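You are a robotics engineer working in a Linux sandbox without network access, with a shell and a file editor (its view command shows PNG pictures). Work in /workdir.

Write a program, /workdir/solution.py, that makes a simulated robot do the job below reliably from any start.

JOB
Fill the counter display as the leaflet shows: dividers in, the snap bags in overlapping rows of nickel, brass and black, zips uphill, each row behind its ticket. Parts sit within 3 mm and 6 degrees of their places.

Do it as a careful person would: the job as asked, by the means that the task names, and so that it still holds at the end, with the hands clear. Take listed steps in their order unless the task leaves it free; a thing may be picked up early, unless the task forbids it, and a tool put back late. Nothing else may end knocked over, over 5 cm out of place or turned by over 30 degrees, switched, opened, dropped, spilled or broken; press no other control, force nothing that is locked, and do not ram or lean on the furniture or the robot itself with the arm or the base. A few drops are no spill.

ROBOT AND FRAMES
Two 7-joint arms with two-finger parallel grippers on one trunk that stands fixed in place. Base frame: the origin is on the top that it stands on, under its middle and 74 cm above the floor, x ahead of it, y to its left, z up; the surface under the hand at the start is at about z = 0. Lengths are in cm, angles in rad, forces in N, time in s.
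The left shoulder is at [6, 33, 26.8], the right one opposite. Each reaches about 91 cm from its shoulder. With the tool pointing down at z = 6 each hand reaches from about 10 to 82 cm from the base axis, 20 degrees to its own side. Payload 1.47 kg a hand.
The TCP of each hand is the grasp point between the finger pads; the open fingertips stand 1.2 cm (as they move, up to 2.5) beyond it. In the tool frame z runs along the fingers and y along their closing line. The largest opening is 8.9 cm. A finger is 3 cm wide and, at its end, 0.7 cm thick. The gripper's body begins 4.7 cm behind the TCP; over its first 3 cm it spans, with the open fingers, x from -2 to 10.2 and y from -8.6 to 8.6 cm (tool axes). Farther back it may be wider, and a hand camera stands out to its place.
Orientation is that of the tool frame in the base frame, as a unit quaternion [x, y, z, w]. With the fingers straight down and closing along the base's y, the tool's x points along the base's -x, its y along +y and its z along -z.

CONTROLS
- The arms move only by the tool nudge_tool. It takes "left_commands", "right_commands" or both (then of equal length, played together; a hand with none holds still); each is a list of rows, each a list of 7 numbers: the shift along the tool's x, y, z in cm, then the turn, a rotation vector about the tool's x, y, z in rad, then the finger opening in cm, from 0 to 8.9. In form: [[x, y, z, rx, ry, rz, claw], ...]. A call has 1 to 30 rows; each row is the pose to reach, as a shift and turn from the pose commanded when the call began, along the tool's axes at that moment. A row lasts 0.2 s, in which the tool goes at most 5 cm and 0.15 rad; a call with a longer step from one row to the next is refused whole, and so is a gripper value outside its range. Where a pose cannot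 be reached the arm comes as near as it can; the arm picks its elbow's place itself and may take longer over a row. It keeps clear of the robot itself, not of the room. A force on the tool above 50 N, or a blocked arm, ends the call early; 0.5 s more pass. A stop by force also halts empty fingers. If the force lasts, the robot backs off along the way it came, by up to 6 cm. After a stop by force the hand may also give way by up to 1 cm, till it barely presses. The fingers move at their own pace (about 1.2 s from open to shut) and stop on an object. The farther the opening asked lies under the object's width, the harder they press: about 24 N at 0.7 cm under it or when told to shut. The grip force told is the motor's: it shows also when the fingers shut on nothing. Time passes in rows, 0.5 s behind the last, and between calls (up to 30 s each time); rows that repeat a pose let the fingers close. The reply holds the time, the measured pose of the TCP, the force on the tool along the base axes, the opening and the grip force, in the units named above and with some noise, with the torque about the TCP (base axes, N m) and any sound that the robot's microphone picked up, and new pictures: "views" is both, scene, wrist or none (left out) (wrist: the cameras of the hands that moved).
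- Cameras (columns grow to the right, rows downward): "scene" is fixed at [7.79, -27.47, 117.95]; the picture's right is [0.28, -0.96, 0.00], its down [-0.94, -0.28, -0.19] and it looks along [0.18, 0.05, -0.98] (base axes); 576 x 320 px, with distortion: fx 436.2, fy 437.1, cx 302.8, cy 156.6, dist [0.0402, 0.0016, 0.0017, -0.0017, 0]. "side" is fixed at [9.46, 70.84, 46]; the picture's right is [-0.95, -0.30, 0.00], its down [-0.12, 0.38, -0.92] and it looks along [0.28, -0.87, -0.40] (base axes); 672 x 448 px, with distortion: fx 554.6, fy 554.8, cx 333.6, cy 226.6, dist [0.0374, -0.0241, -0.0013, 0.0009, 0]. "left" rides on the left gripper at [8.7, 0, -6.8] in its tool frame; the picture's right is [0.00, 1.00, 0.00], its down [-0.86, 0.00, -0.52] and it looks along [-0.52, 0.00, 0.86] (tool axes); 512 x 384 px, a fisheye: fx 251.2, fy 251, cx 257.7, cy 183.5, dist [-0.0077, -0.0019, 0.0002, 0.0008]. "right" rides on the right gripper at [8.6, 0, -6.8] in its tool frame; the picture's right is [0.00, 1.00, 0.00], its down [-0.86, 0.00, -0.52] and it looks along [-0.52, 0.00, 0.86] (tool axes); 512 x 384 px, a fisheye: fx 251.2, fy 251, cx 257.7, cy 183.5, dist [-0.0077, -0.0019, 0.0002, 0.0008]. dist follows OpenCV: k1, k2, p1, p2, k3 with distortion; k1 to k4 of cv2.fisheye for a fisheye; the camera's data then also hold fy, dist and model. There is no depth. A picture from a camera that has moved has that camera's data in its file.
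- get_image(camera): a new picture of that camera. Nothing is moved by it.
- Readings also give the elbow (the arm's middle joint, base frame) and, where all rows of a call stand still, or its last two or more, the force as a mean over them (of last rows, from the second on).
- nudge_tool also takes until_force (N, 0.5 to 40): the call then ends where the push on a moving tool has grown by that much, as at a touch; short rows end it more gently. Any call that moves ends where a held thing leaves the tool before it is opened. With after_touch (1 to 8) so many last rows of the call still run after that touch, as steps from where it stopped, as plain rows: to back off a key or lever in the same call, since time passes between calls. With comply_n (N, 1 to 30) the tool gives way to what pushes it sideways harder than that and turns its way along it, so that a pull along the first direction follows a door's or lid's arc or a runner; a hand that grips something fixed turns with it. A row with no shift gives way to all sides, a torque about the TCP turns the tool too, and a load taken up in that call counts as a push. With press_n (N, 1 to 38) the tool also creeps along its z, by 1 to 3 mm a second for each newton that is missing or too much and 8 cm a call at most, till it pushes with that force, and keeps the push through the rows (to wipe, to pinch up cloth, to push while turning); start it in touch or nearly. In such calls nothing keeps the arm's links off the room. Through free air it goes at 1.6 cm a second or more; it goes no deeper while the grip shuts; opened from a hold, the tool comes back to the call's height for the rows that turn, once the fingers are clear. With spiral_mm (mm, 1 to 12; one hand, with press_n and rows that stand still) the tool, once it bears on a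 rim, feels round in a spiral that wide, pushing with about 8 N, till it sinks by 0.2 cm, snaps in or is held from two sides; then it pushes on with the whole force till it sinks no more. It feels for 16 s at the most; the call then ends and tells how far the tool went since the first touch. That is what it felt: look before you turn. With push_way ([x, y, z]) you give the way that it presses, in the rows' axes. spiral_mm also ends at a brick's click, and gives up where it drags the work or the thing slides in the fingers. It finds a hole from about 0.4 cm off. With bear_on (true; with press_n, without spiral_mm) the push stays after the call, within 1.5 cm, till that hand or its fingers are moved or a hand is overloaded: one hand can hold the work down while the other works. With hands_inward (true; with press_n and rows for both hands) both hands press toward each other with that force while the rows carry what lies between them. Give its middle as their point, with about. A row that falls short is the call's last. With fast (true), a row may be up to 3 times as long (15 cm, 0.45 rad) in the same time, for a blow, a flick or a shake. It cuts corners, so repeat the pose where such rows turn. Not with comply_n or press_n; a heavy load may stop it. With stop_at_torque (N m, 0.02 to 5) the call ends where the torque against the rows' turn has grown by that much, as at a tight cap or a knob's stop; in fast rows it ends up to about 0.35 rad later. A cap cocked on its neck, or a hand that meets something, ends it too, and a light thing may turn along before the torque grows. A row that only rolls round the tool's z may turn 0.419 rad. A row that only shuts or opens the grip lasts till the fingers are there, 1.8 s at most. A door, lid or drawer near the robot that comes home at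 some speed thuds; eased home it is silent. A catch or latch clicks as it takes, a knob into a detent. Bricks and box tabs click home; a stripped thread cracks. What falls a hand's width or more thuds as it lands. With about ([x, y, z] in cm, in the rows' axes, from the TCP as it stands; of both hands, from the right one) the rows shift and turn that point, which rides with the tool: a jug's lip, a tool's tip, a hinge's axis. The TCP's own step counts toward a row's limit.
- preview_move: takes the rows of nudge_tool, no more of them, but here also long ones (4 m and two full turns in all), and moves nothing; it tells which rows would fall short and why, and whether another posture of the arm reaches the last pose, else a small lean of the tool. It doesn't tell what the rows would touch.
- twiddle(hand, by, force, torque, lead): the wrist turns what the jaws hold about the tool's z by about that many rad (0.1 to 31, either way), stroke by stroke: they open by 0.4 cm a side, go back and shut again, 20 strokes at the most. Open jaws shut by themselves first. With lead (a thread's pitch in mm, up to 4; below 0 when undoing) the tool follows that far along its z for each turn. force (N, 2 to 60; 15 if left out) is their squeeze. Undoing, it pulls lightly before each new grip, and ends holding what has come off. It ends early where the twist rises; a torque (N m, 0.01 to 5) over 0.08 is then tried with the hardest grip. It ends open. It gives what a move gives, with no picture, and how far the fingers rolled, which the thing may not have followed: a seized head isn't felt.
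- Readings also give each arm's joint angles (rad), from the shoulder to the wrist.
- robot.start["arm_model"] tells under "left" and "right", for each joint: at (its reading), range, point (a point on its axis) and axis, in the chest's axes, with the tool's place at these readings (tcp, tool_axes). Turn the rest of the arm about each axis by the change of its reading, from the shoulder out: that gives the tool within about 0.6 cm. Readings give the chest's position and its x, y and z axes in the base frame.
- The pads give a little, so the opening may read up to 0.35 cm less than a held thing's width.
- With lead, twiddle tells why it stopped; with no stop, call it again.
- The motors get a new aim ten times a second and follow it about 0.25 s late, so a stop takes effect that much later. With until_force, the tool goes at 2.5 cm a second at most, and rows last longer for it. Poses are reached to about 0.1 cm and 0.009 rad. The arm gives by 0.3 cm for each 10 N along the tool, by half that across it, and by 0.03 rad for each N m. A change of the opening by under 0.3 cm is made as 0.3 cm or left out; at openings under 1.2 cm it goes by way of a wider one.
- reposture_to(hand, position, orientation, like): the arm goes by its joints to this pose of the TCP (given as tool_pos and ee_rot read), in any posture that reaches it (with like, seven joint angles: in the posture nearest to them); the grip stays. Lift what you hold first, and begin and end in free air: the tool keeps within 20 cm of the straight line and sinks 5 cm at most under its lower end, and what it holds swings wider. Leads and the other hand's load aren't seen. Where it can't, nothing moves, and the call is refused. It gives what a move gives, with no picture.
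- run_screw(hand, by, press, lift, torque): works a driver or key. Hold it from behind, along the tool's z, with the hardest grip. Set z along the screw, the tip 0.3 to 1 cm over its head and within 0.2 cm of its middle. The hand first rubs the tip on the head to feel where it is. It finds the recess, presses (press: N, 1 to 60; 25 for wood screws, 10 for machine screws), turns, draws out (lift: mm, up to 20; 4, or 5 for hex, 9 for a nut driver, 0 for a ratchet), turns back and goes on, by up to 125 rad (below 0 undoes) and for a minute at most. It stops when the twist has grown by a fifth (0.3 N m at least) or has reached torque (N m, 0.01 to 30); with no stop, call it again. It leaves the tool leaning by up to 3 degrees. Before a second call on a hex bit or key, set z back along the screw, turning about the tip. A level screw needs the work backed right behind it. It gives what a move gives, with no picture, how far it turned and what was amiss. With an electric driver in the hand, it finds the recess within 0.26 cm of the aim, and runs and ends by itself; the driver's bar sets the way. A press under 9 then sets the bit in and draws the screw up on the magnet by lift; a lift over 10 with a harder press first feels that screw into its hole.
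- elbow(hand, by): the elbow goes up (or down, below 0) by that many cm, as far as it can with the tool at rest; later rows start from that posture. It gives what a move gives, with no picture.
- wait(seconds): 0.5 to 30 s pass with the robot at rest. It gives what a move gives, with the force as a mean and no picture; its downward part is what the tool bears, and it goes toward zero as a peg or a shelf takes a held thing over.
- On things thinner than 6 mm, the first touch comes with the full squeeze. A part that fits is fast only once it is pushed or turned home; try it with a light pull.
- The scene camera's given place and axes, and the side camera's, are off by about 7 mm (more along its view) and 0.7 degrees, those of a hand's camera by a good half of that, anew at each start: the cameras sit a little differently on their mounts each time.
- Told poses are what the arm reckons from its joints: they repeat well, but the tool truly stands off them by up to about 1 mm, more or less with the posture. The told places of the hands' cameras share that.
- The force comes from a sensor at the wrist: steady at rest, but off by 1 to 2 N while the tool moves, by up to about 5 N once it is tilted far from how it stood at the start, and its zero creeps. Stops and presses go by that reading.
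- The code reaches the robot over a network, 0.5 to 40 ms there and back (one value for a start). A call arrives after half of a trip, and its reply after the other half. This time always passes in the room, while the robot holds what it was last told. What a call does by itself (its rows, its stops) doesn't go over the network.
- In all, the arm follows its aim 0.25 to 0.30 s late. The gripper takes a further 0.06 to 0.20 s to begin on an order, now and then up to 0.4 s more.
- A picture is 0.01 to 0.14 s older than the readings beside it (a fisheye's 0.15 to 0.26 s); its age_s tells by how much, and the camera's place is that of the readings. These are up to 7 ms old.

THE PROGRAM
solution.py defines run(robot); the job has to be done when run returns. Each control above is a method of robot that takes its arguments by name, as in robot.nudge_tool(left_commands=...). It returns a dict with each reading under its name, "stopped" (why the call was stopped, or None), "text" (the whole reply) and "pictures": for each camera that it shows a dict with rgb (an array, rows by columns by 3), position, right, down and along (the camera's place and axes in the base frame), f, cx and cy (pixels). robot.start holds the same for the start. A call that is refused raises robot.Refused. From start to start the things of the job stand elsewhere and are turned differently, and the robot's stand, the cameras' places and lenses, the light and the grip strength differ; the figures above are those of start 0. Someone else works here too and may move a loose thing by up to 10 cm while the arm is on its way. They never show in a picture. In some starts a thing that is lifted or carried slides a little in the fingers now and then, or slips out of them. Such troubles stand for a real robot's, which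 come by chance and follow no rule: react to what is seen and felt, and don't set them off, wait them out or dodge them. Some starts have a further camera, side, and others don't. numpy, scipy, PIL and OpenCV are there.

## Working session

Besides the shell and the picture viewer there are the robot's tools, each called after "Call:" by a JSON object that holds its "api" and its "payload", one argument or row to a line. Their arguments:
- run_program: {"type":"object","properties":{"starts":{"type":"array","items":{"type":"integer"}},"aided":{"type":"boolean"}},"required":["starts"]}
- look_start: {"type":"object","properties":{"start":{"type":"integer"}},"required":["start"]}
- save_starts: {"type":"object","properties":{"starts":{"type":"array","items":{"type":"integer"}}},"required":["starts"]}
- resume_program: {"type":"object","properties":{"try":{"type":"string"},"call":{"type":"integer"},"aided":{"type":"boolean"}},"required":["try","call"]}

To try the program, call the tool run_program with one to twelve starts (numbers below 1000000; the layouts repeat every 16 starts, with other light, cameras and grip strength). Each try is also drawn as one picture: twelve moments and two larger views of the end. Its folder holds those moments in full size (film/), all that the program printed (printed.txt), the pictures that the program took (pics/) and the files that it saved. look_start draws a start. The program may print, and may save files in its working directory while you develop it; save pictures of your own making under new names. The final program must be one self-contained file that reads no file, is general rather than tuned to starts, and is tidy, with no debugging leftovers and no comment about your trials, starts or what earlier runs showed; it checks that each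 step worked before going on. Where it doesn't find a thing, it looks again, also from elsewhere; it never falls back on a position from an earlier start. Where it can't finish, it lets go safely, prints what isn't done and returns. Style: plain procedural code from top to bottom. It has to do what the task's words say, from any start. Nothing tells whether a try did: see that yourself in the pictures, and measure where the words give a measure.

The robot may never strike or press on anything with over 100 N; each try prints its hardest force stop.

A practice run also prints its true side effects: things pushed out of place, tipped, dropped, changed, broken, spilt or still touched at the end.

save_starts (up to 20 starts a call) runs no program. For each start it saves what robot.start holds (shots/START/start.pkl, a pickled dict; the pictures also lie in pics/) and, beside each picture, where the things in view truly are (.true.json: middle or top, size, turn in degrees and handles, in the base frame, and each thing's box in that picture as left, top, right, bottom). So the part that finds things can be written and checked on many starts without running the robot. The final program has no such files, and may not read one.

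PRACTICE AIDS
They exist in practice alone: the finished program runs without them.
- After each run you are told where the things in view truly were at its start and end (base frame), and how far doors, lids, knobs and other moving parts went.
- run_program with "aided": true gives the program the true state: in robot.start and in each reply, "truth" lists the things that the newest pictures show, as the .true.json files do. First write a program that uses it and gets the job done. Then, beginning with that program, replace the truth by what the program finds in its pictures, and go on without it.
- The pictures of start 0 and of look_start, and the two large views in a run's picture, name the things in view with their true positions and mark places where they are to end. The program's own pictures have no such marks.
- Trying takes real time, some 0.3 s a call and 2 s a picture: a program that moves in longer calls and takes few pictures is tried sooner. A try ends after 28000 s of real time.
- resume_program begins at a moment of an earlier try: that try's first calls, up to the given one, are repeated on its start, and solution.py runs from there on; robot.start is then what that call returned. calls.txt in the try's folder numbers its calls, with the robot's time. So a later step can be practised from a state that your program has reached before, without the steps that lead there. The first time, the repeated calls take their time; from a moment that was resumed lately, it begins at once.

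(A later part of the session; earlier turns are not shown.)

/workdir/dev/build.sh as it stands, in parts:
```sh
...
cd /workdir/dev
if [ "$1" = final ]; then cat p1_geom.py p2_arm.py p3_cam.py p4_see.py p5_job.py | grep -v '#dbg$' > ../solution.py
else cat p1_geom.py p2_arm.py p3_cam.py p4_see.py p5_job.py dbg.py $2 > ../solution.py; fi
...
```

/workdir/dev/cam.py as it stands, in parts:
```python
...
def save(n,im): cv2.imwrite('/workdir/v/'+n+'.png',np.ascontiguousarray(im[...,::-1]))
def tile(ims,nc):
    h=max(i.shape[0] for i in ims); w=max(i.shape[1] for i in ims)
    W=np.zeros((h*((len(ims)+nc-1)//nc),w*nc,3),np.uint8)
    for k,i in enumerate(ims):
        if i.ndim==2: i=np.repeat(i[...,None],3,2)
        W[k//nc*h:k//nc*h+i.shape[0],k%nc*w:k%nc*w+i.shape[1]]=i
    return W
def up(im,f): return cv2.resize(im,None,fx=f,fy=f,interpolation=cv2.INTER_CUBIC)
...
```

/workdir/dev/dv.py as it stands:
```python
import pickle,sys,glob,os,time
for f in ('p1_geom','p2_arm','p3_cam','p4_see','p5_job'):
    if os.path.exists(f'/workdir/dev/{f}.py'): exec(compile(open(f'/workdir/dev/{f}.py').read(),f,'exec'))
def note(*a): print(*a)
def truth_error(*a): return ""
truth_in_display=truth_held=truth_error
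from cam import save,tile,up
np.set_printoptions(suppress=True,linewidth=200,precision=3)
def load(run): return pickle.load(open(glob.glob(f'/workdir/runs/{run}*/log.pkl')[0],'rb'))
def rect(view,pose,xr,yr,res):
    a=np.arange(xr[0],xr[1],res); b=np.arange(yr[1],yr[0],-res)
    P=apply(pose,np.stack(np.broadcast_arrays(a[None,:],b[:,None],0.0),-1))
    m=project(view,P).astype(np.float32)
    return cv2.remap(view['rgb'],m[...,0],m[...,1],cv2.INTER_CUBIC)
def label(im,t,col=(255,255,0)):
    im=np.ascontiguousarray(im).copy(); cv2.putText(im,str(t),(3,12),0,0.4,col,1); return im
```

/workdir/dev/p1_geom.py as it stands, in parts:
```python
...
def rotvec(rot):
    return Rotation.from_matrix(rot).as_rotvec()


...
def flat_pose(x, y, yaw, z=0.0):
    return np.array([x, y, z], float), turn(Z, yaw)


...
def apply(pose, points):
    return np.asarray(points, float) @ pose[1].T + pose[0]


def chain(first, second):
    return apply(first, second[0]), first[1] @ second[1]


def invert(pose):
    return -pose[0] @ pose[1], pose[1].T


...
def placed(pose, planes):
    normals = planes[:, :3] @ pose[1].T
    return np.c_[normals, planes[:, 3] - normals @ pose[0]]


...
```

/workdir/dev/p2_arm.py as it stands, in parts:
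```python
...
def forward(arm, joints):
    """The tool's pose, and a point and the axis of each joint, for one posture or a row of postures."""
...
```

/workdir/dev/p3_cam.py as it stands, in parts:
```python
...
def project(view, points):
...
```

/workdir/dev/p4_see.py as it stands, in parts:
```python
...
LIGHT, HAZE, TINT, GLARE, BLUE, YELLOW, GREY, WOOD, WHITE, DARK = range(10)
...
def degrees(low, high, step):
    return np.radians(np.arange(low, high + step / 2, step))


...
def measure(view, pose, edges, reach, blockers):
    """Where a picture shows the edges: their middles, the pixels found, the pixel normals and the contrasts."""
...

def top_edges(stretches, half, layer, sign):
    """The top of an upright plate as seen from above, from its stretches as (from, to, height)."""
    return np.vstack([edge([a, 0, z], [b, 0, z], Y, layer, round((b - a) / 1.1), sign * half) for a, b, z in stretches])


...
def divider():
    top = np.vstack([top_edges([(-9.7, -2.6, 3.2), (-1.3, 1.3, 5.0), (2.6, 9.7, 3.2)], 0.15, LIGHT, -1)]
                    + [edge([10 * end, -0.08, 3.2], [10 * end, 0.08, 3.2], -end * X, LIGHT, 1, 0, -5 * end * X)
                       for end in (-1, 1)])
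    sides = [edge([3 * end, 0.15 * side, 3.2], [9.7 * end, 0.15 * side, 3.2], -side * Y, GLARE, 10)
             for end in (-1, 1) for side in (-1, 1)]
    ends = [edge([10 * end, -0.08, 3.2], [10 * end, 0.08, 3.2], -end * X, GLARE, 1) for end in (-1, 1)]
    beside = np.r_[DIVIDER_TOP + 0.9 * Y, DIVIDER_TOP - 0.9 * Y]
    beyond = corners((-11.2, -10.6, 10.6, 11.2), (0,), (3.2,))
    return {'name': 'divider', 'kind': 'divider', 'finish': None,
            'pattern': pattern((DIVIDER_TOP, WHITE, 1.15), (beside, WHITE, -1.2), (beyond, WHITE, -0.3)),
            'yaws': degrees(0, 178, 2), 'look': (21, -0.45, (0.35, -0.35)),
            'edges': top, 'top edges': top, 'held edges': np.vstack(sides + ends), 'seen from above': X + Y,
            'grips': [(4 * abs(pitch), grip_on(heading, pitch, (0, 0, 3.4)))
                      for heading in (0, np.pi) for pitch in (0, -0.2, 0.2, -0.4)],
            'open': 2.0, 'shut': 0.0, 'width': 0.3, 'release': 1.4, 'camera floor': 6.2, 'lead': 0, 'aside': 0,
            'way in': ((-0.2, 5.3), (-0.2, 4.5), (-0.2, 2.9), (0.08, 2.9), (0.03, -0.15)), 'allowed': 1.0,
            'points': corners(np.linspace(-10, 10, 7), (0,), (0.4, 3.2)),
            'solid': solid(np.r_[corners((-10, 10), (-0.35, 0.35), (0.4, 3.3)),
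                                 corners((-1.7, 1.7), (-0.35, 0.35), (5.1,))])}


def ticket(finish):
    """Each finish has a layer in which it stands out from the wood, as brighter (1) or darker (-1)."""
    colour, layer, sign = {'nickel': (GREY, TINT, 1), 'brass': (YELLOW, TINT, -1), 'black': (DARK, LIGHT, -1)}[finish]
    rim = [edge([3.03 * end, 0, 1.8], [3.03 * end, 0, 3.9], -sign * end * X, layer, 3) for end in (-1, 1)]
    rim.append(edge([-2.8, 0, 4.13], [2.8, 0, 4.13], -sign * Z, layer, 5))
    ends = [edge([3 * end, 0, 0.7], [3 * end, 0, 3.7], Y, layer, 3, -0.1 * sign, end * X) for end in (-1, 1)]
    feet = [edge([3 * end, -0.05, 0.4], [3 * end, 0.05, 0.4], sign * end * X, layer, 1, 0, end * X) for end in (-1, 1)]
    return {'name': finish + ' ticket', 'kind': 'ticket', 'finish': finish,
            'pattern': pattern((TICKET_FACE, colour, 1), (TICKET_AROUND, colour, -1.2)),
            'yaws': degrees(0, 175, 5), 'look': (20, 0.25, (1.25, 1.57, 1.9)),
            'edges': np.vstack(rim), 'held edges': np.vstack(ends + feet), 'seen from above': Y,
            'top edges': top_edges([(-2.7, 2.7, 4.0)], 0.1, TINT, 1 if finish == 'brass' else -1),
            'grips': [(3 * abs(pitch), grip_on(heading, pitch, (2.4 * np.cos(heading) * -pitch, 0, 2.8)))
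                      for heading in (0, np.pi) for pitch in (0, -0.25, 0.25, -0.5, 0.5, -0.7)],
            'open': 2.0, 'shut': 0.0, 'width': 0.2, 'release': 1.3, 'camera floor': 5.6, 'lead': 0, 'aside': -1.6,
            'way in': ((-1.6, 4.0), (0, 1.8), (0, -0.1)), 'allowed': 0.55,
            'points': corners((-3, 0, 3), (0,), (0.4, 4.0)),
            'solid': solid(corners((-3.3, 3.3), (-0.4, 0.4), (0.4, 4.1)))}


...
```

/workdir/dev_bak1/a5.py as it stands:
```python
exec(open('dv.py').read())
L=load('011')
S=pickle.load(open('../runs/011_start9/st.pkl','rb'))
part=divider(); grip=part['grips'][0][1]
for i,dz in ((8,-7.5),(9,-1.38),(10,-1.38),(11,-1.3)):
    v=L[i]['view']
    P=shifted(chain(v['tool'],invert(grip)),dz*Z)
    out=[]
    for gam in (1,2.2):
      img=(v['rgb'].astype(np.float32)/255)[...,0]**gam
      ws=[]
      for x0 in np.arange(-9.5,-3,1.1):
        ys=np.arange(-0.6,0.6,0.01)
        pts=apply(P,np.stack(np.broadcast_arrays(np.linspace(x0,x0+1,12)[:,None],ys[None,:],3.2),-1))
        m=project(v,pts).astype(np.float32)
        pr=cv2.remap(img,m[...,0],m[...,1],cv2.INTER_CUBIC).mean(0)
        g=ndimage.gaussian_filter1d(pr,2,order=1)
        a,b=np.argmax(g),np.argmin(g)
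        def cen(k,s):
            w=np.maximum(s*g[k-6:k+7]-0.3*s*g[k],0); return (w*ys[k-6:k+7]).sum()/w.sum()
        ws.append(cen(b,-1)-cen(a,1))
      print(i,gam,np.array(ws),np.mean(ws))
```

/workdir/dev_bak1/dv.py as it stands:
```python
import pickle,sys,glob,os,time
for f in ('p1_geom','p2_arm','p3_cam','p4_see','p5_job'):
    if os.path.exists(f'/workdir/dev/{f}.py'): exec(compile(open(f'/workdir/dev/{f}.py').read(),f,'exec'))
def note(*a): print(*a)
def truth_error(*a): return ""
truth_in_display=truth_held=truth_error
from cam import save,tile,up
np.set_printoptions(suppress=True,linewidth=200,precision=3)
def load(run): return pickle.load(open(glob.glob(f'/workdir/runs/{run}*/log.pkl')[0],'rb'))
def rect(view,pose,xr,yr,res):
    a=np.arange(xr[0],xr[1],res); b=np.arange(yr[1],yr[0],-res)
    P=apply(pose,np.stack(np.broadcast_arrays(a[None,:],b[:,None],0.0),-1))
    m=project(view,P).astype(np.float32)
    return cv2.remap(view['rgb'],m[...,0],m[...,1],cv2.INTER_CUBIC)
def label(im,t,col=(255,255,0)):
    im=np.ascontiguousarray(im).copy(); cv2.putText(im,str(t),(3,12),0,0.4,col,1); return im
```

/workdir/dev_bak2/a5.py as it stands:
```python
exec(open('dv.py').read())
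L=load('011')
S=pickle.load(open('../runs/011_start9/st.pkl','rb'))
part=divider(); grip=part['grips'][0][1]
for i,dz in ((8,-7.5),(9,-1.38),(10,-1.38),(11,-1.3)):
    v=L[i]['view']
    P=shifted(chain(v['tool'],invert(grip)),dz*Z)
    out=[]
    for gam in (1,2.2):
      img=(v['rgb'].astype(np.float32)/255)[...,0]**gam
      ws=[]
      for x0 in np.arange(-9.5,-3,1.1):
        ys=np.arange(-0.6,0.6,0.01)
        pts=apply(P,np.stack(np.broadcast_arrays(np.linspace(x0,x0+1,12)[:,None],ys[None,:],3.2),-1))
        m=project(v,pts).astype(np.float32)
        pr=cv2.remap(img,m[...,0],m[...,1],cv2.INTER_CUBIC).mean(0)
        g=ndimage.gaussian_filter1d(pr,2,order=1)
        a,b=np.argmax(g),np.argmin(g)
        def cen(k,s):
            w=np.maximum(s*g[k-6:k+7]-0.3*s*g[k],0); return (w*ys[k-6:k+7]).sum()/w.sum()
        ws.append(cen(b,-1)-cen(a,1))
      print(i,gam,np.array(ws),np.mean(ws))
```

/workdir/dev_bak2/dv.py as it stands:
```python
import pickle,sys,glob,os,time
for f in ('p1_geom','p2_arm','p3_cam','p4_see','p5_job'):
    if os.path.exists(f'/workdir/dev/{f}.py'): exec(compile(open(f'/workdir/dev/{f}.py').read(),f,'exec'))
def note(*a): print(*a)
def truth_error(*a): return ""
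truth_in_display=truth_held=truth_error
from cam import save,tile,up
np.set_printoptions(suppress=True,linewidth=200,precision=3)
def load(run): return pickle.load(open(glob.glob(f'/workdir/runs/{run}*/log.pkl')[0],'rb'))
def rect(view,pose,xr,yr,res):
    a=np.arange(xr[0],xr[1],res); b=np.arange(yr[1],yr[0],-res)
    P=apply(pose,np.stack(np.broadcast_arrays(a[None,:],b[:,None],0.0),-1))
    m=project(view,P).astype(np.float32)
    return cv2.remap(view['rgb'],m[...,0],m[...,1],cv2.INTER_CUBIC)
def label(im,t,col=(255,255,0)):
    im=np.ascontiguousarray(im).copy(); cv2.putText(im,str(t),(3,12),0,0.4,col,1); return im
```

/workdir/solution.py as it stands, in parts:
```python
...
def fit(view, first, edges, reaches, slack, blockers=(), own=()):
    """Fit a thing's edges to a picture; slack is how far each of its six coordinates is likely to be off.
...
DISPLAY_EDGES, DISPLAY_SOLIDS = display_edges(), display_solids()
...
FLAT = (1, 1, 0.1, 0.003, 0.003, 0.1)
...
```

View /workdir/v/t.png

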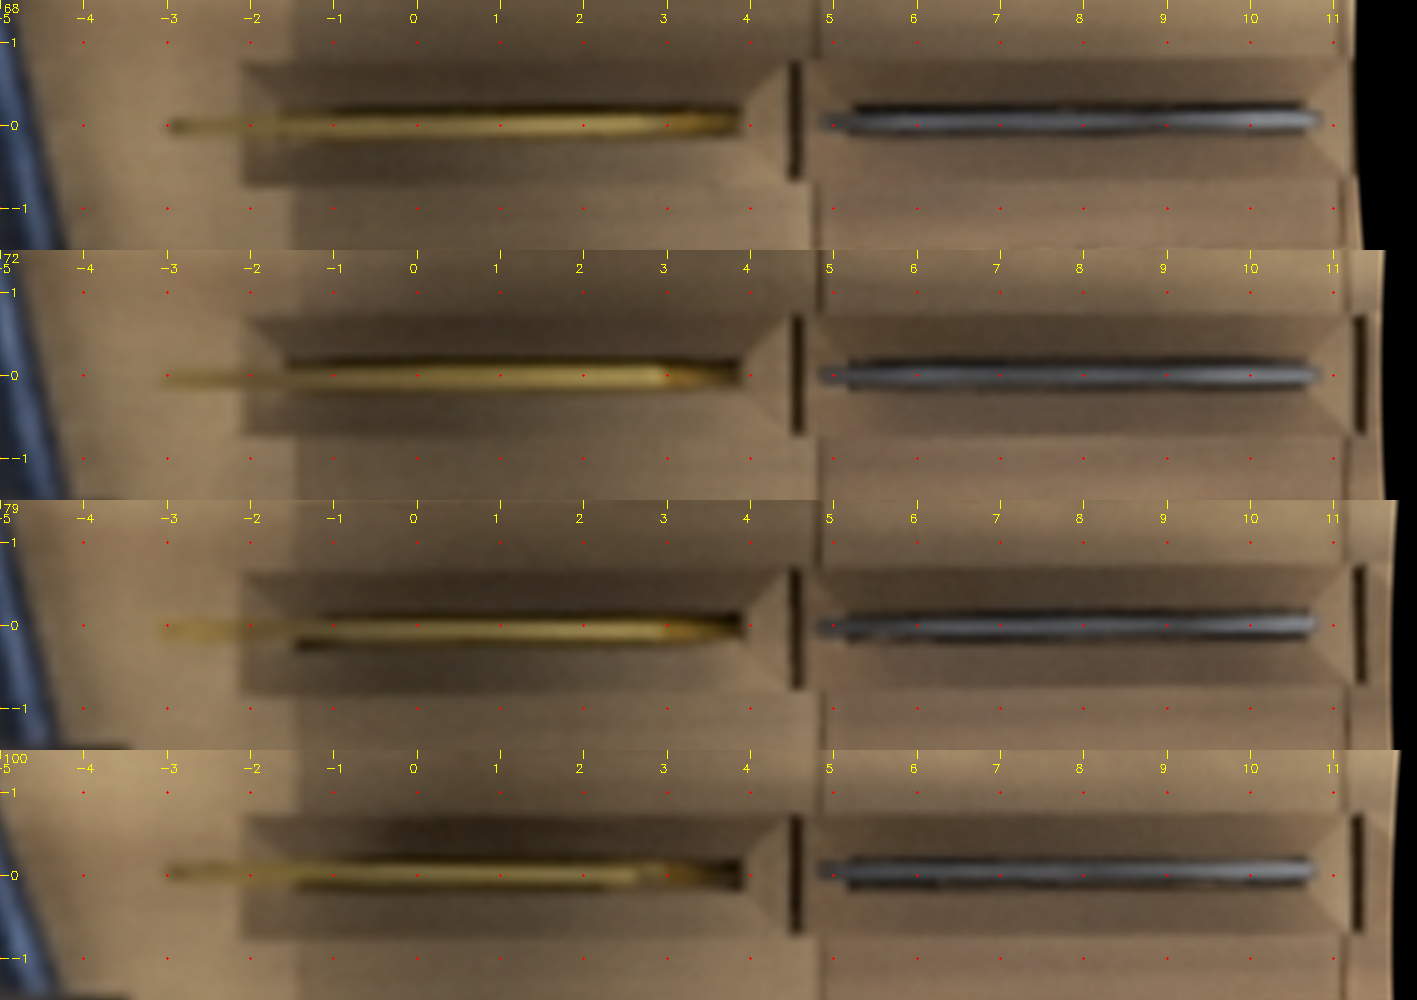

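```bash
cd /workdir/dev; cat > ed.py <<'E'
def sub(f,a,b):
    s=open('/workdir/dev/'+f).read(); assert s.count(a)==1,(f,a,s.count(a)); open('/workdir/dev/'+f,'w').write(s.replace(a,b))
def between(f,a,b,new):
    s=open('/workdir/dev/'+f).read(); i=s.index(a); j=s.index(b,i+1) if b else len(s); open('/workdir/dev/'+f,'w').write(s[:i]+new+s[j:])
E
python3 - <<'E'
from ed import *
f='p4_see.py'
sub(f,"'brass': (YELLOW, TINT, -1)","'brass': (YELLOW, HAZE, -1)")
sub(f,"top_edges([(-2.7, 2.7, 4.0)], 0.1, TINT, 1 if finish == 'brass' else -1)","top_edges([(-2.7, 2.7, 4.0)], 0.1)")
sub(f,"0.15, LIGHT, -1)]","0.15)]")
sub(f,"def top_edges(stretches, half, layer, sign):","def top_edges(stretches, half):")
sub(f,"Y, layer, round((b - a) / 1.1), sign * half)","Y, LIGHT, round((b - a) / 1.1), -half)")
E
python3 a5.py | grep 'brass\|hover\|^[67].*black fit'
```

```text
67 brass 1.00 [1.0, 0.51, 0.43] [-0.38  0.14  0.  ] 2.0 | fit 1.00 11 [ 0.02 -0.    0.  ] 0.5 shine 0.58
71 brass 0.84 [0.84, 0.48, 0.42] [0.32 0.31 0.  ] -2.0 | fit 1.00 6 [-0.13  0.01  0.  ] 1.1 shine 0.49
76 brass 0.82 [0.82, 0.48, 0.41] [0.21 0.08 0.  ] -1.0 | fit 1.00 6 [-0.14 -0.05  0.  ] 0.5 shine 0.48
78 brass 0.85 [0.85, 0.47, 0.41] [0.32 0.16 0.  ] 1.0 | fit 1.00 6 [-0.11  0.05  0.  ] 0.0 shine 0.53
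85 brass 0.95 [0.95, 0.65, 0.56] [ 0.49 -0.12  0.  ] 2.0 | fit 1.00 6 [ 0.08 -0.01  0.  ] 1.2 shine 0.54
88 brass 0.92 [0.92, 0.48, 0.42] [0.01 0.3  0.  ] -2.0 | fit 1.00 8 [-0.09 -0.06 -0.  ] -0.3 shine 0.48
93 brass 0.81 [0.81, 0.45, 0.38] [0.2 0.2 0. ] -3.0 | fit 1.00 6 [-0.06  0.01  0.  ] -0.5 shine 0.49
99 brass 0.84 [0.84, 0.46, 0.4] [0.3  0.21 0.  ] -3.0 | fit 1.00 6 [-0.07  0.06  0.  ] -1.2 shine 0.50
104 brass 0.77 [0.77, 0.65, 0.52] [ 0.26  0.02 -0.2 ] -2.0 | fit 0.73 8 [ 0.08  0.37 -0.17] 0.6 shine 1.24
105 brass not found [0.46, 0.45, 0.44]
108 brass 0.83 [0.83, 0.5, 0.46] [ 0.26  0.02 -0.2 ] 0.0 | fit 1.00 11 [ 0.11  0.13 -0.2 ] 0.9 shine 0.78
hover
68 brass fit 0.80 4 [ 0.   -0.01  0.  ] 0.7
68 black fit 1.00 5 [-0.   -0.02 -0.  ] 0.4
72 brass fit 0.80 4 [-0.   -0.02 -0.  ] 0.6
72 black fit 1.00 5 [ 0.   -0.08 -0.  ] 0.2
77 brass fit 0.80 4 [-0.   -0.02  0.  ] 0.2
77 black fit 1.00 5 [0.   0.03 0.  ] -0.3
79 brass fit 0.80 4 [ 0.   -0.06 -0.  ] 0.1
79 black fit 1.00 5 [ 0.   -0.03  0.  ] -0.5
86 brass fit 0.80 4 [0.   0.04 0.  ] -0.2
89 brass fit 0.80 4 [0.   0.02 0.  ] -0.4
94 brass fit 0.80 4 [-0.    0.02 -0.  ] -0.1
100 brass fit 0.80 4 [-0.    0.03 -0.  ] -0.3
```

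```bash
cd /workdir/dev; cat > a7.py <<'E'
exec(open('dv.py').read())
L=load('014_start1'); st=pickle.load(open('/workdir/runs/014_start1/st.pkl','rb'))
done=st['done']; D=flat_pose(35.79,-19.61,np.radians(19.22))
for e in L: e['view'].pop('layers',None)
seq=[(9,0),(10,0),(14,1),(15,1),(21,2),(26,3),(31,4),(36,5),(41,6),(46,7),(51,8),(60,9),(65,10),(69,11),(70,11),(73,11),(75,11),(92,11),(98,11),(101,11),(102,11)]
ims=[]
for i,n in seq:
    st['done']=done[:n]; v=L[i]['view']
    part=done[n][0]; spot=done[n][1]
    blk=[placed((v['tool'][0]+ (apply(D,spot[0])-v['tool'][0])*[1,1,0] + (spot[0][2]+7.5-v['tool'][0][2])*Z if part['kind']=='bag' else v['tool'][0]-5.15*Z, D[1]@spot[1]),part['solid'])]
    contents=[placed(s,p['solid']) for p,s in st['done']]
    pose,share,count=fit(v,D,DISPLAY_EDGES,(7,4,2),FLAT,[*st['stand'],*blk],DISPLAY_SOLIDS+contents)
    d=chain(invert(D),pose); print(i,'%.2f %d'%(share,count),d[0].round(2),np.degrees(rotvec(d[1])).round(2))
    if i in (31,65,21,70):
        mid,pix,nor,con=measure(v,D,DISPLAY_EDGES,4,[*st['stand'],*blk,*(placed(D,s) for s in DISPLAY_SOLIDS+contents)])
        im=up(v['rgb'],1.5); pr=project(v,apply(D,mid))
        for q,p,c in zip(pr,pix,con):
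            a=((q+0.5)*1.5).astype(int); b=((q+(p-q)*8+0.5)*1.5).astype(int)
            cv2.circle(im,tuple(map(int,a)),2,(0,255,0) if c>0.025 else (255,0,255),-1); cv2.line(im,tuple(map(int,a)),tuple(map(int,b)),(255,0,0),1)
        ims.append(label(im,i))
save('t',tile(ims,2))
E
python3 a7.py
```

```text
9 1.00 90 [-0.06 -0.05  0.03] [-0.2  -0.01  0.12]
10 1.00 76 [-0.01 -0.02  0.  ] [-0.13 -0.09 -0.09]
14 1.00 81 [ 0.07 -0.06 -0.01] [ 0.02 -0.12 -0.03]
15 0.91 59 [0.09 0.05 0.07] [ 0.18 -0.12  0.15]
21 1.00 29 [ 0.04 -0.05  0.07] [-0.07 -0.07  0.1 ]
26 1.00 28 [ 0.06 -0.06  0.06] [-0.   -0.08 -0.09]
31 1.00 27 [-0.09  0.03  0.06] [0.12 0.09 0.09]
36 1.00 54 [0.06 0.03 0.1 ] [-0.08 -0.    0.25]
41 1.00 53 [ 0.02 -0.04  0.07] [-0.09  0.04 -0.  ]
46 1.00 48 [-0.05  0.05  0.05] [ 0.04  0.09 -0.21]
51 1.00 41 [0.05 0.04 0.05] [ 0.09 -0.    0.02]
60 1.00 38 [0.03 0.01 0.06] [-0.02 -0.02  0.08]
65 1.00 32 [-0.13  0.08  0.05] [-0.05 -0.01 -0.01]
69 0.97 37 [-0.06  0.05  0.02] [0.   0.09 0.12]
70 0.83 15 [0.08 0.19 0.22] [ 0.09  0.09 -0.11]
73 1.00 36 [-0.07  0.12  0.1 ] [0.1  0.01 0.01]
75 0.94 17 [0.07 0.15 0.12] [-0.   -0.01 -0.43]
92 1.00 18 [0.06 0.13 0.21] [ 0.03  0.01 -0.23]
98 1.00 17 [0.07 0.12 0.31] [0.02 0.09 0.06]
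101 1.00 37 [-0.01  0.1   0.15] [ 0.14  0.11 -0.27]
102 0.96 22 [0.02 0.08 0.14] [ 0.08  0.02 -0.19]
```

View /workdir/v/t.png

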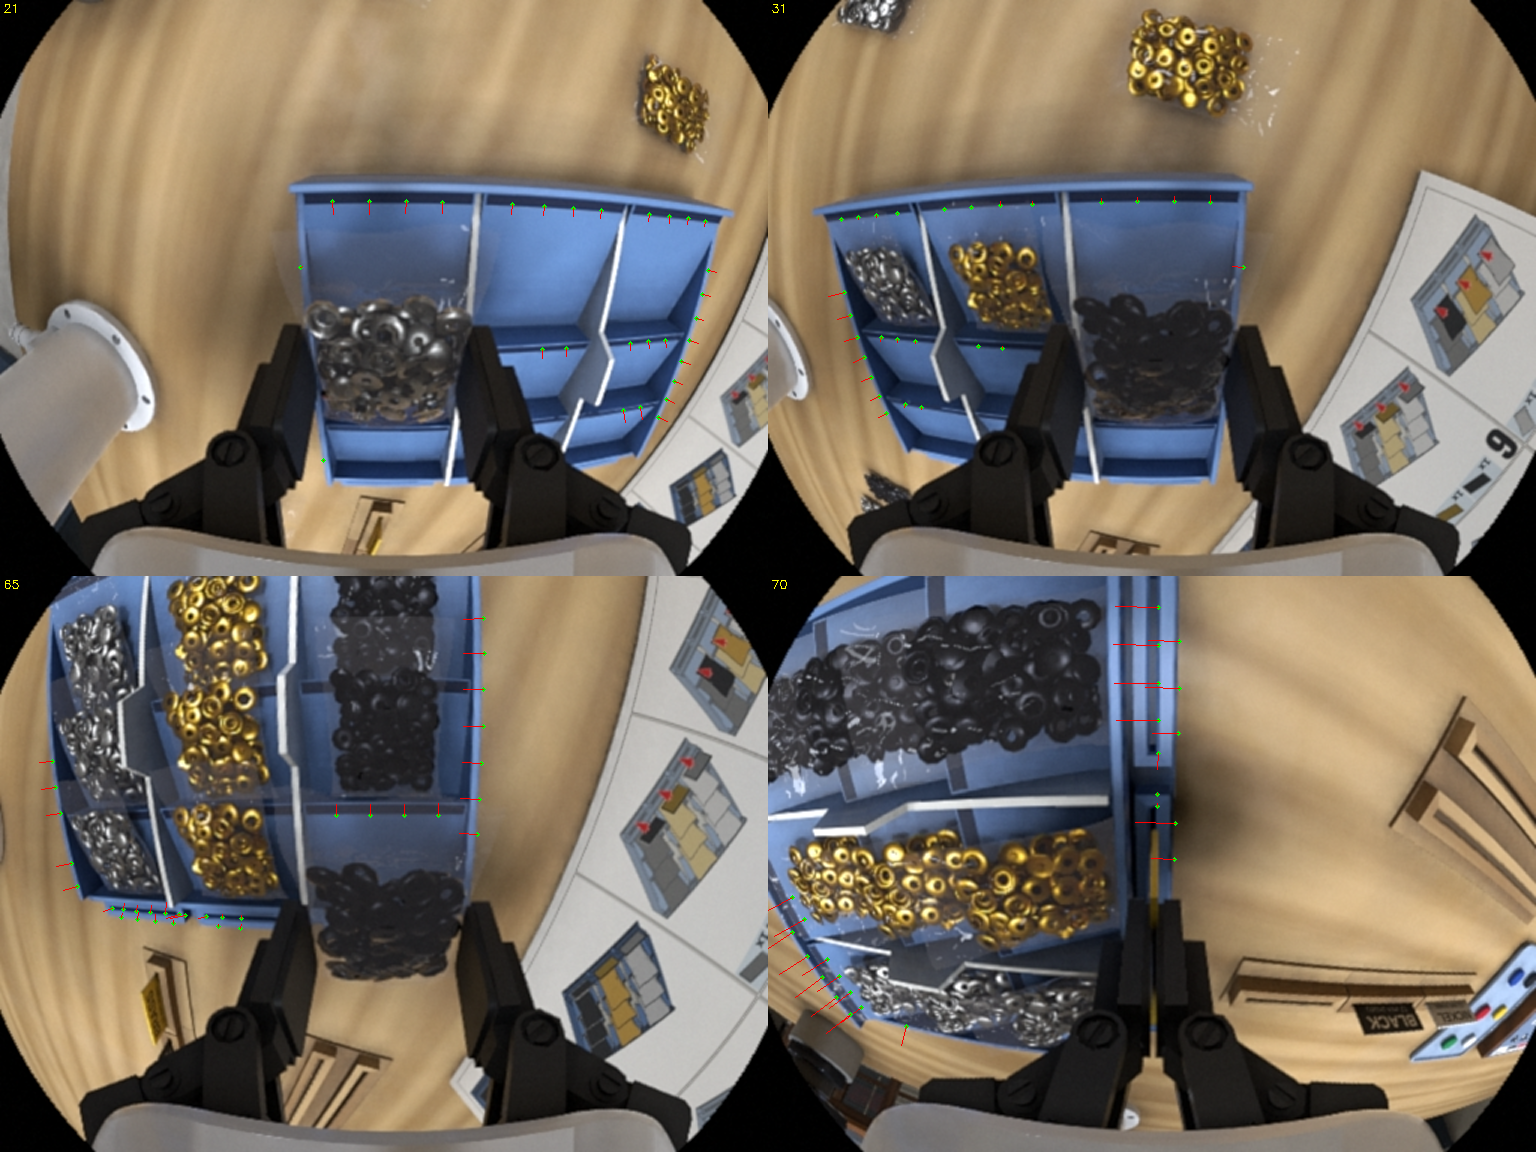

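```bash
cd /workdir/dev; cat > a7.py <<'E'
exec(open('dv.py').read())
L=load('014_start1'); st=pickle.load(open('/workdir/runs/014_start1/st.pkl','rb'))
D=flat_pose(35.79,-19.61,np.radians(19.22))
A=[];B=[];C=[]
for i in (9,10,11,14,15,16,21,22,26,27,31,32,36,37,41,42,46,47,51,52,60,61,65,66,69,73,74,80,90,91,95,96,97,101,102,103):
    e=L[i]; v=e['view']; est=L[i+1]['display']
    fix=chain(e['told_tool'],invert(v['tool']))
    est2=chain(fix,est)
    q=forward(st['arms']['right'],e['joints'])[0]
    a=chain(invert(D),est)[0]; b=chain(invert(D),est2)[0]; A.append(a);B.append(b)
    d=chain(invert(v['tool']),e['told_tool'])
    print(i,'aim-based',a.round(2),'told-based',b.round(2),'told-aim',d[0].round(2),rotvec(d[1]).round(4))
print(np.std(A,0),np.std(B,0),np.std((np.array(A)+B)/2,0))
E
python3 a7.py
```

```text
9 aim-based [-0.06 -0.05  0.03] told-based [-0.06 -0.05  0.06] told-aim [ 0.    0.   -0.03] [ 0.     0.    -0.001]
10 aim-based [-0.01 -0.02  0.  ] told-based [-0.06 -0.08  0.03] told-aim [-0.05 -0.02 -0.02] [ 0.003  0.001 -0.002]
11 aim-based [-0.02 -0.04  0.02] told-based [-0.01 -0.01  0.03] told-aim [-0.01 -0.04 -0.03] [-0.003  0.002 -0.   ]
14 aim-based [ 0.06 -0.06 -0.  ] told-based [-0.06 -0.09 -0.02] told-aim [-0.01  0.09  0.01] [-0.003  0.004 -0.001]
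15 aim-based [0.1  0.04 0.08] told-based [0.05 0.   0.08] told-aim [ 0.01  0.02 -0.01] [-0.002  0.001  0.002]
16 aim-based [0. 0. 0.] told-based [ 0.1  -0.    0.08] told-aim [-0.   -0.05 -0.07] [0.003 0.001 0.   ]
21 aim-based [ 0.02 -0.05  0.08] told-based [ 0.02 -0.08  0.09] told-aim [-0.01  0.01  0.  ] [-0.001 -0.001  0.002]
22 aim-based [ 0.01 -0.    0.07] told-based [ 0.01 -0.06  0.07] told-aim [-0.05  0.   -0.01] [0. 0. 0.]
26 aim-based [ 0.06 -0.05  0.06] told-based [-0.05 -0.07  0.03] told-aim [-0.01 -0.04  0.03] [ 0.006 -0.001  0.001]
27 aim-based [-0.   -0.08 -0.01] told-based [-0.07 -0.02  0.05] told-aim [ 0.07 -0.06 -0.05] [0. 0. 0.]
31 aim-based [-0.16  0.02  0.02] told-based [-0.18 -0.1  -0.02] told-aim [-0.1   0.01  0.07] [-0.001 -0.006  0.004]
32 aim-based [-0.03 -0.05  0.06] told-based [-0.1  -0.02  0.09] told-aim [ 0.04 -0.06 -0.02] [0. 0. 0.]
36 aim-based [0.06 0.03 0.1 ] told-based [ 0.06 -0.04  0.08] told-aim [-0.04  0.    0.  ] [-0.001  0.001  0.004]
37 aim-based [0.04 0.05 0.04] told-based [ 0.05 -0.03  0.05] told-aim [-0.02 -0.02 -0.  ] [-0.002 -0.003  0.001]
41 aim-based [ 0.02 -0.04  0.07] told-based [ 0.01 -0.01  0.06] told-aim [ 0.   -0.02  0.  ] [-0.001  0.002  0.001]
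42 aim-based [-0.05  0.1  -0.06] told-based [ 0.01 -0.03 -0.07] told-aim [-0.07  0.03 -0.  ] [-0.003 -0.003  0.001]
46 aim-based [-0.05  0.05  0.05] told-based [-0.09  0.07  0.07] told-aim [-0.   -0.03 -0.02] [-0.001 -0.003  0.007]
47 aim-based [-0.05  0.01  0.04] told-based [-0.07 -0.    0.03] told-aim [-0.01 -0.06 -0.01] [-0.003 -0.001 -0.   ]
51 aim-based [0.05 0.04 0.05] told-based [0.08 0.08 0.09] told-aim [ 0.02  0.05 -0.03] [ 0.001  0.001 -0.001]
52 aim-based [0.05 0.07 0.06] told-based [ 0.02 -0.    0.07] told-aim [-0.01 -0.06 -0.02] [-0.002 -0.003  0.002]
60 aim-based [0.03 0.01 0.06] told-based [0.01 0.02 0.03] told-aim [ 0.   -0.03  0.03] [ 0.001 -0.     0.005]
61 aim-based [0.05 0.06 0.01] told-based [-0.    0.02  0.01] told-aim [ 0.   -0.02 -0.02] [ 0.002 -0.003 -0.004]
65 aim-based [-0.13  0.09  0.05] told-based [-0.09  0.09  0.07] told-aim [-0.03  0.04 -0.01] [-0.     0.003 -0.001]
66 aim-based [-0.05 -0.    0.1 ] told-based [-0.09  0.06  0.07] told-aim [ 0.05 -0.04  0.04] [0. 0. 0.]
69 aim-based [-0.06  0.07  0.02] told-based [-0.01  0.13  0.05] told-aim [0.04 0.02 0.04] [ 0.007 -0.001  0.003]
73 aim-based [-0.08  0.14  0.1 ] told-based [-0.    0.11  0.07] told-aim [0.1  0.02 0.03] [-0.    -0.003  0.002]
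74 aim-based [-0.03  0.08  0.1 ] told-based [0.02 0.08 0.14] told-aim [ 0.01 -0.01 -0.06] [-0.002  0.002  0.003]
80 aim-based [-0.01  0.13  0.05] told-based [-0.01  0.12  0.04] told-aim [0.04 0.03 0.04] [ 0.002 -0.004  0.002]
90 aim-based [-0.02  0.04  0.03] told-based [-0.    0.12  0.05] told-aim [ 0.02 -0.04  0.01] [ 0.003  0.001 -0.002]
91 aim-based [-0.04  0.09  0.08] told-based [-0.01  0.11  0.09] told-aim [0.02 0.01 0.03] [ 0.004 -0.001  0.002]
95 aim-based [-0.05  0.17  0.13] told-based [-0.    0.12  0.06] told-aim [0.03 0.02 0.05] [-0.002 -0.     0.002]
96 aim-based [0.07 0.11 0.17] told-based [0.03 0.1  0.15] told-aim [-0.06 -0.    0.01] [-0.001 -0.002  0.003]
97 aim-based [ 0.    0.04 -0.  ] told-based [-0.06  0.1   0.1 ] told-aim [-0.04 -0.   -0.02] [ 0.007  0.002 -0.003]
101 aim-based [-0.02  0.12  0.14] told-based [0.08 0.11 0.09] told-aim [ 0.04 -0.01  0.03] [-0.002  0.     0.005]
102 aim-based [0.01 0.1  0.12] told-based [-0.    0.11  0.13] told-aim [ 0.02 -0.02 -0.03] [-0.002 -0.    -0.003]
103 aim-based [-0.04  0.15  0.07] told-based [-0.02  0.13  0.03] told-aim [-0.03 -0.02  0.02] [-0.002  0.002  0.002]
[0.055 0.066 0.047] [0.058 0.074 0.043] [0.051 0.066 0.041]
```

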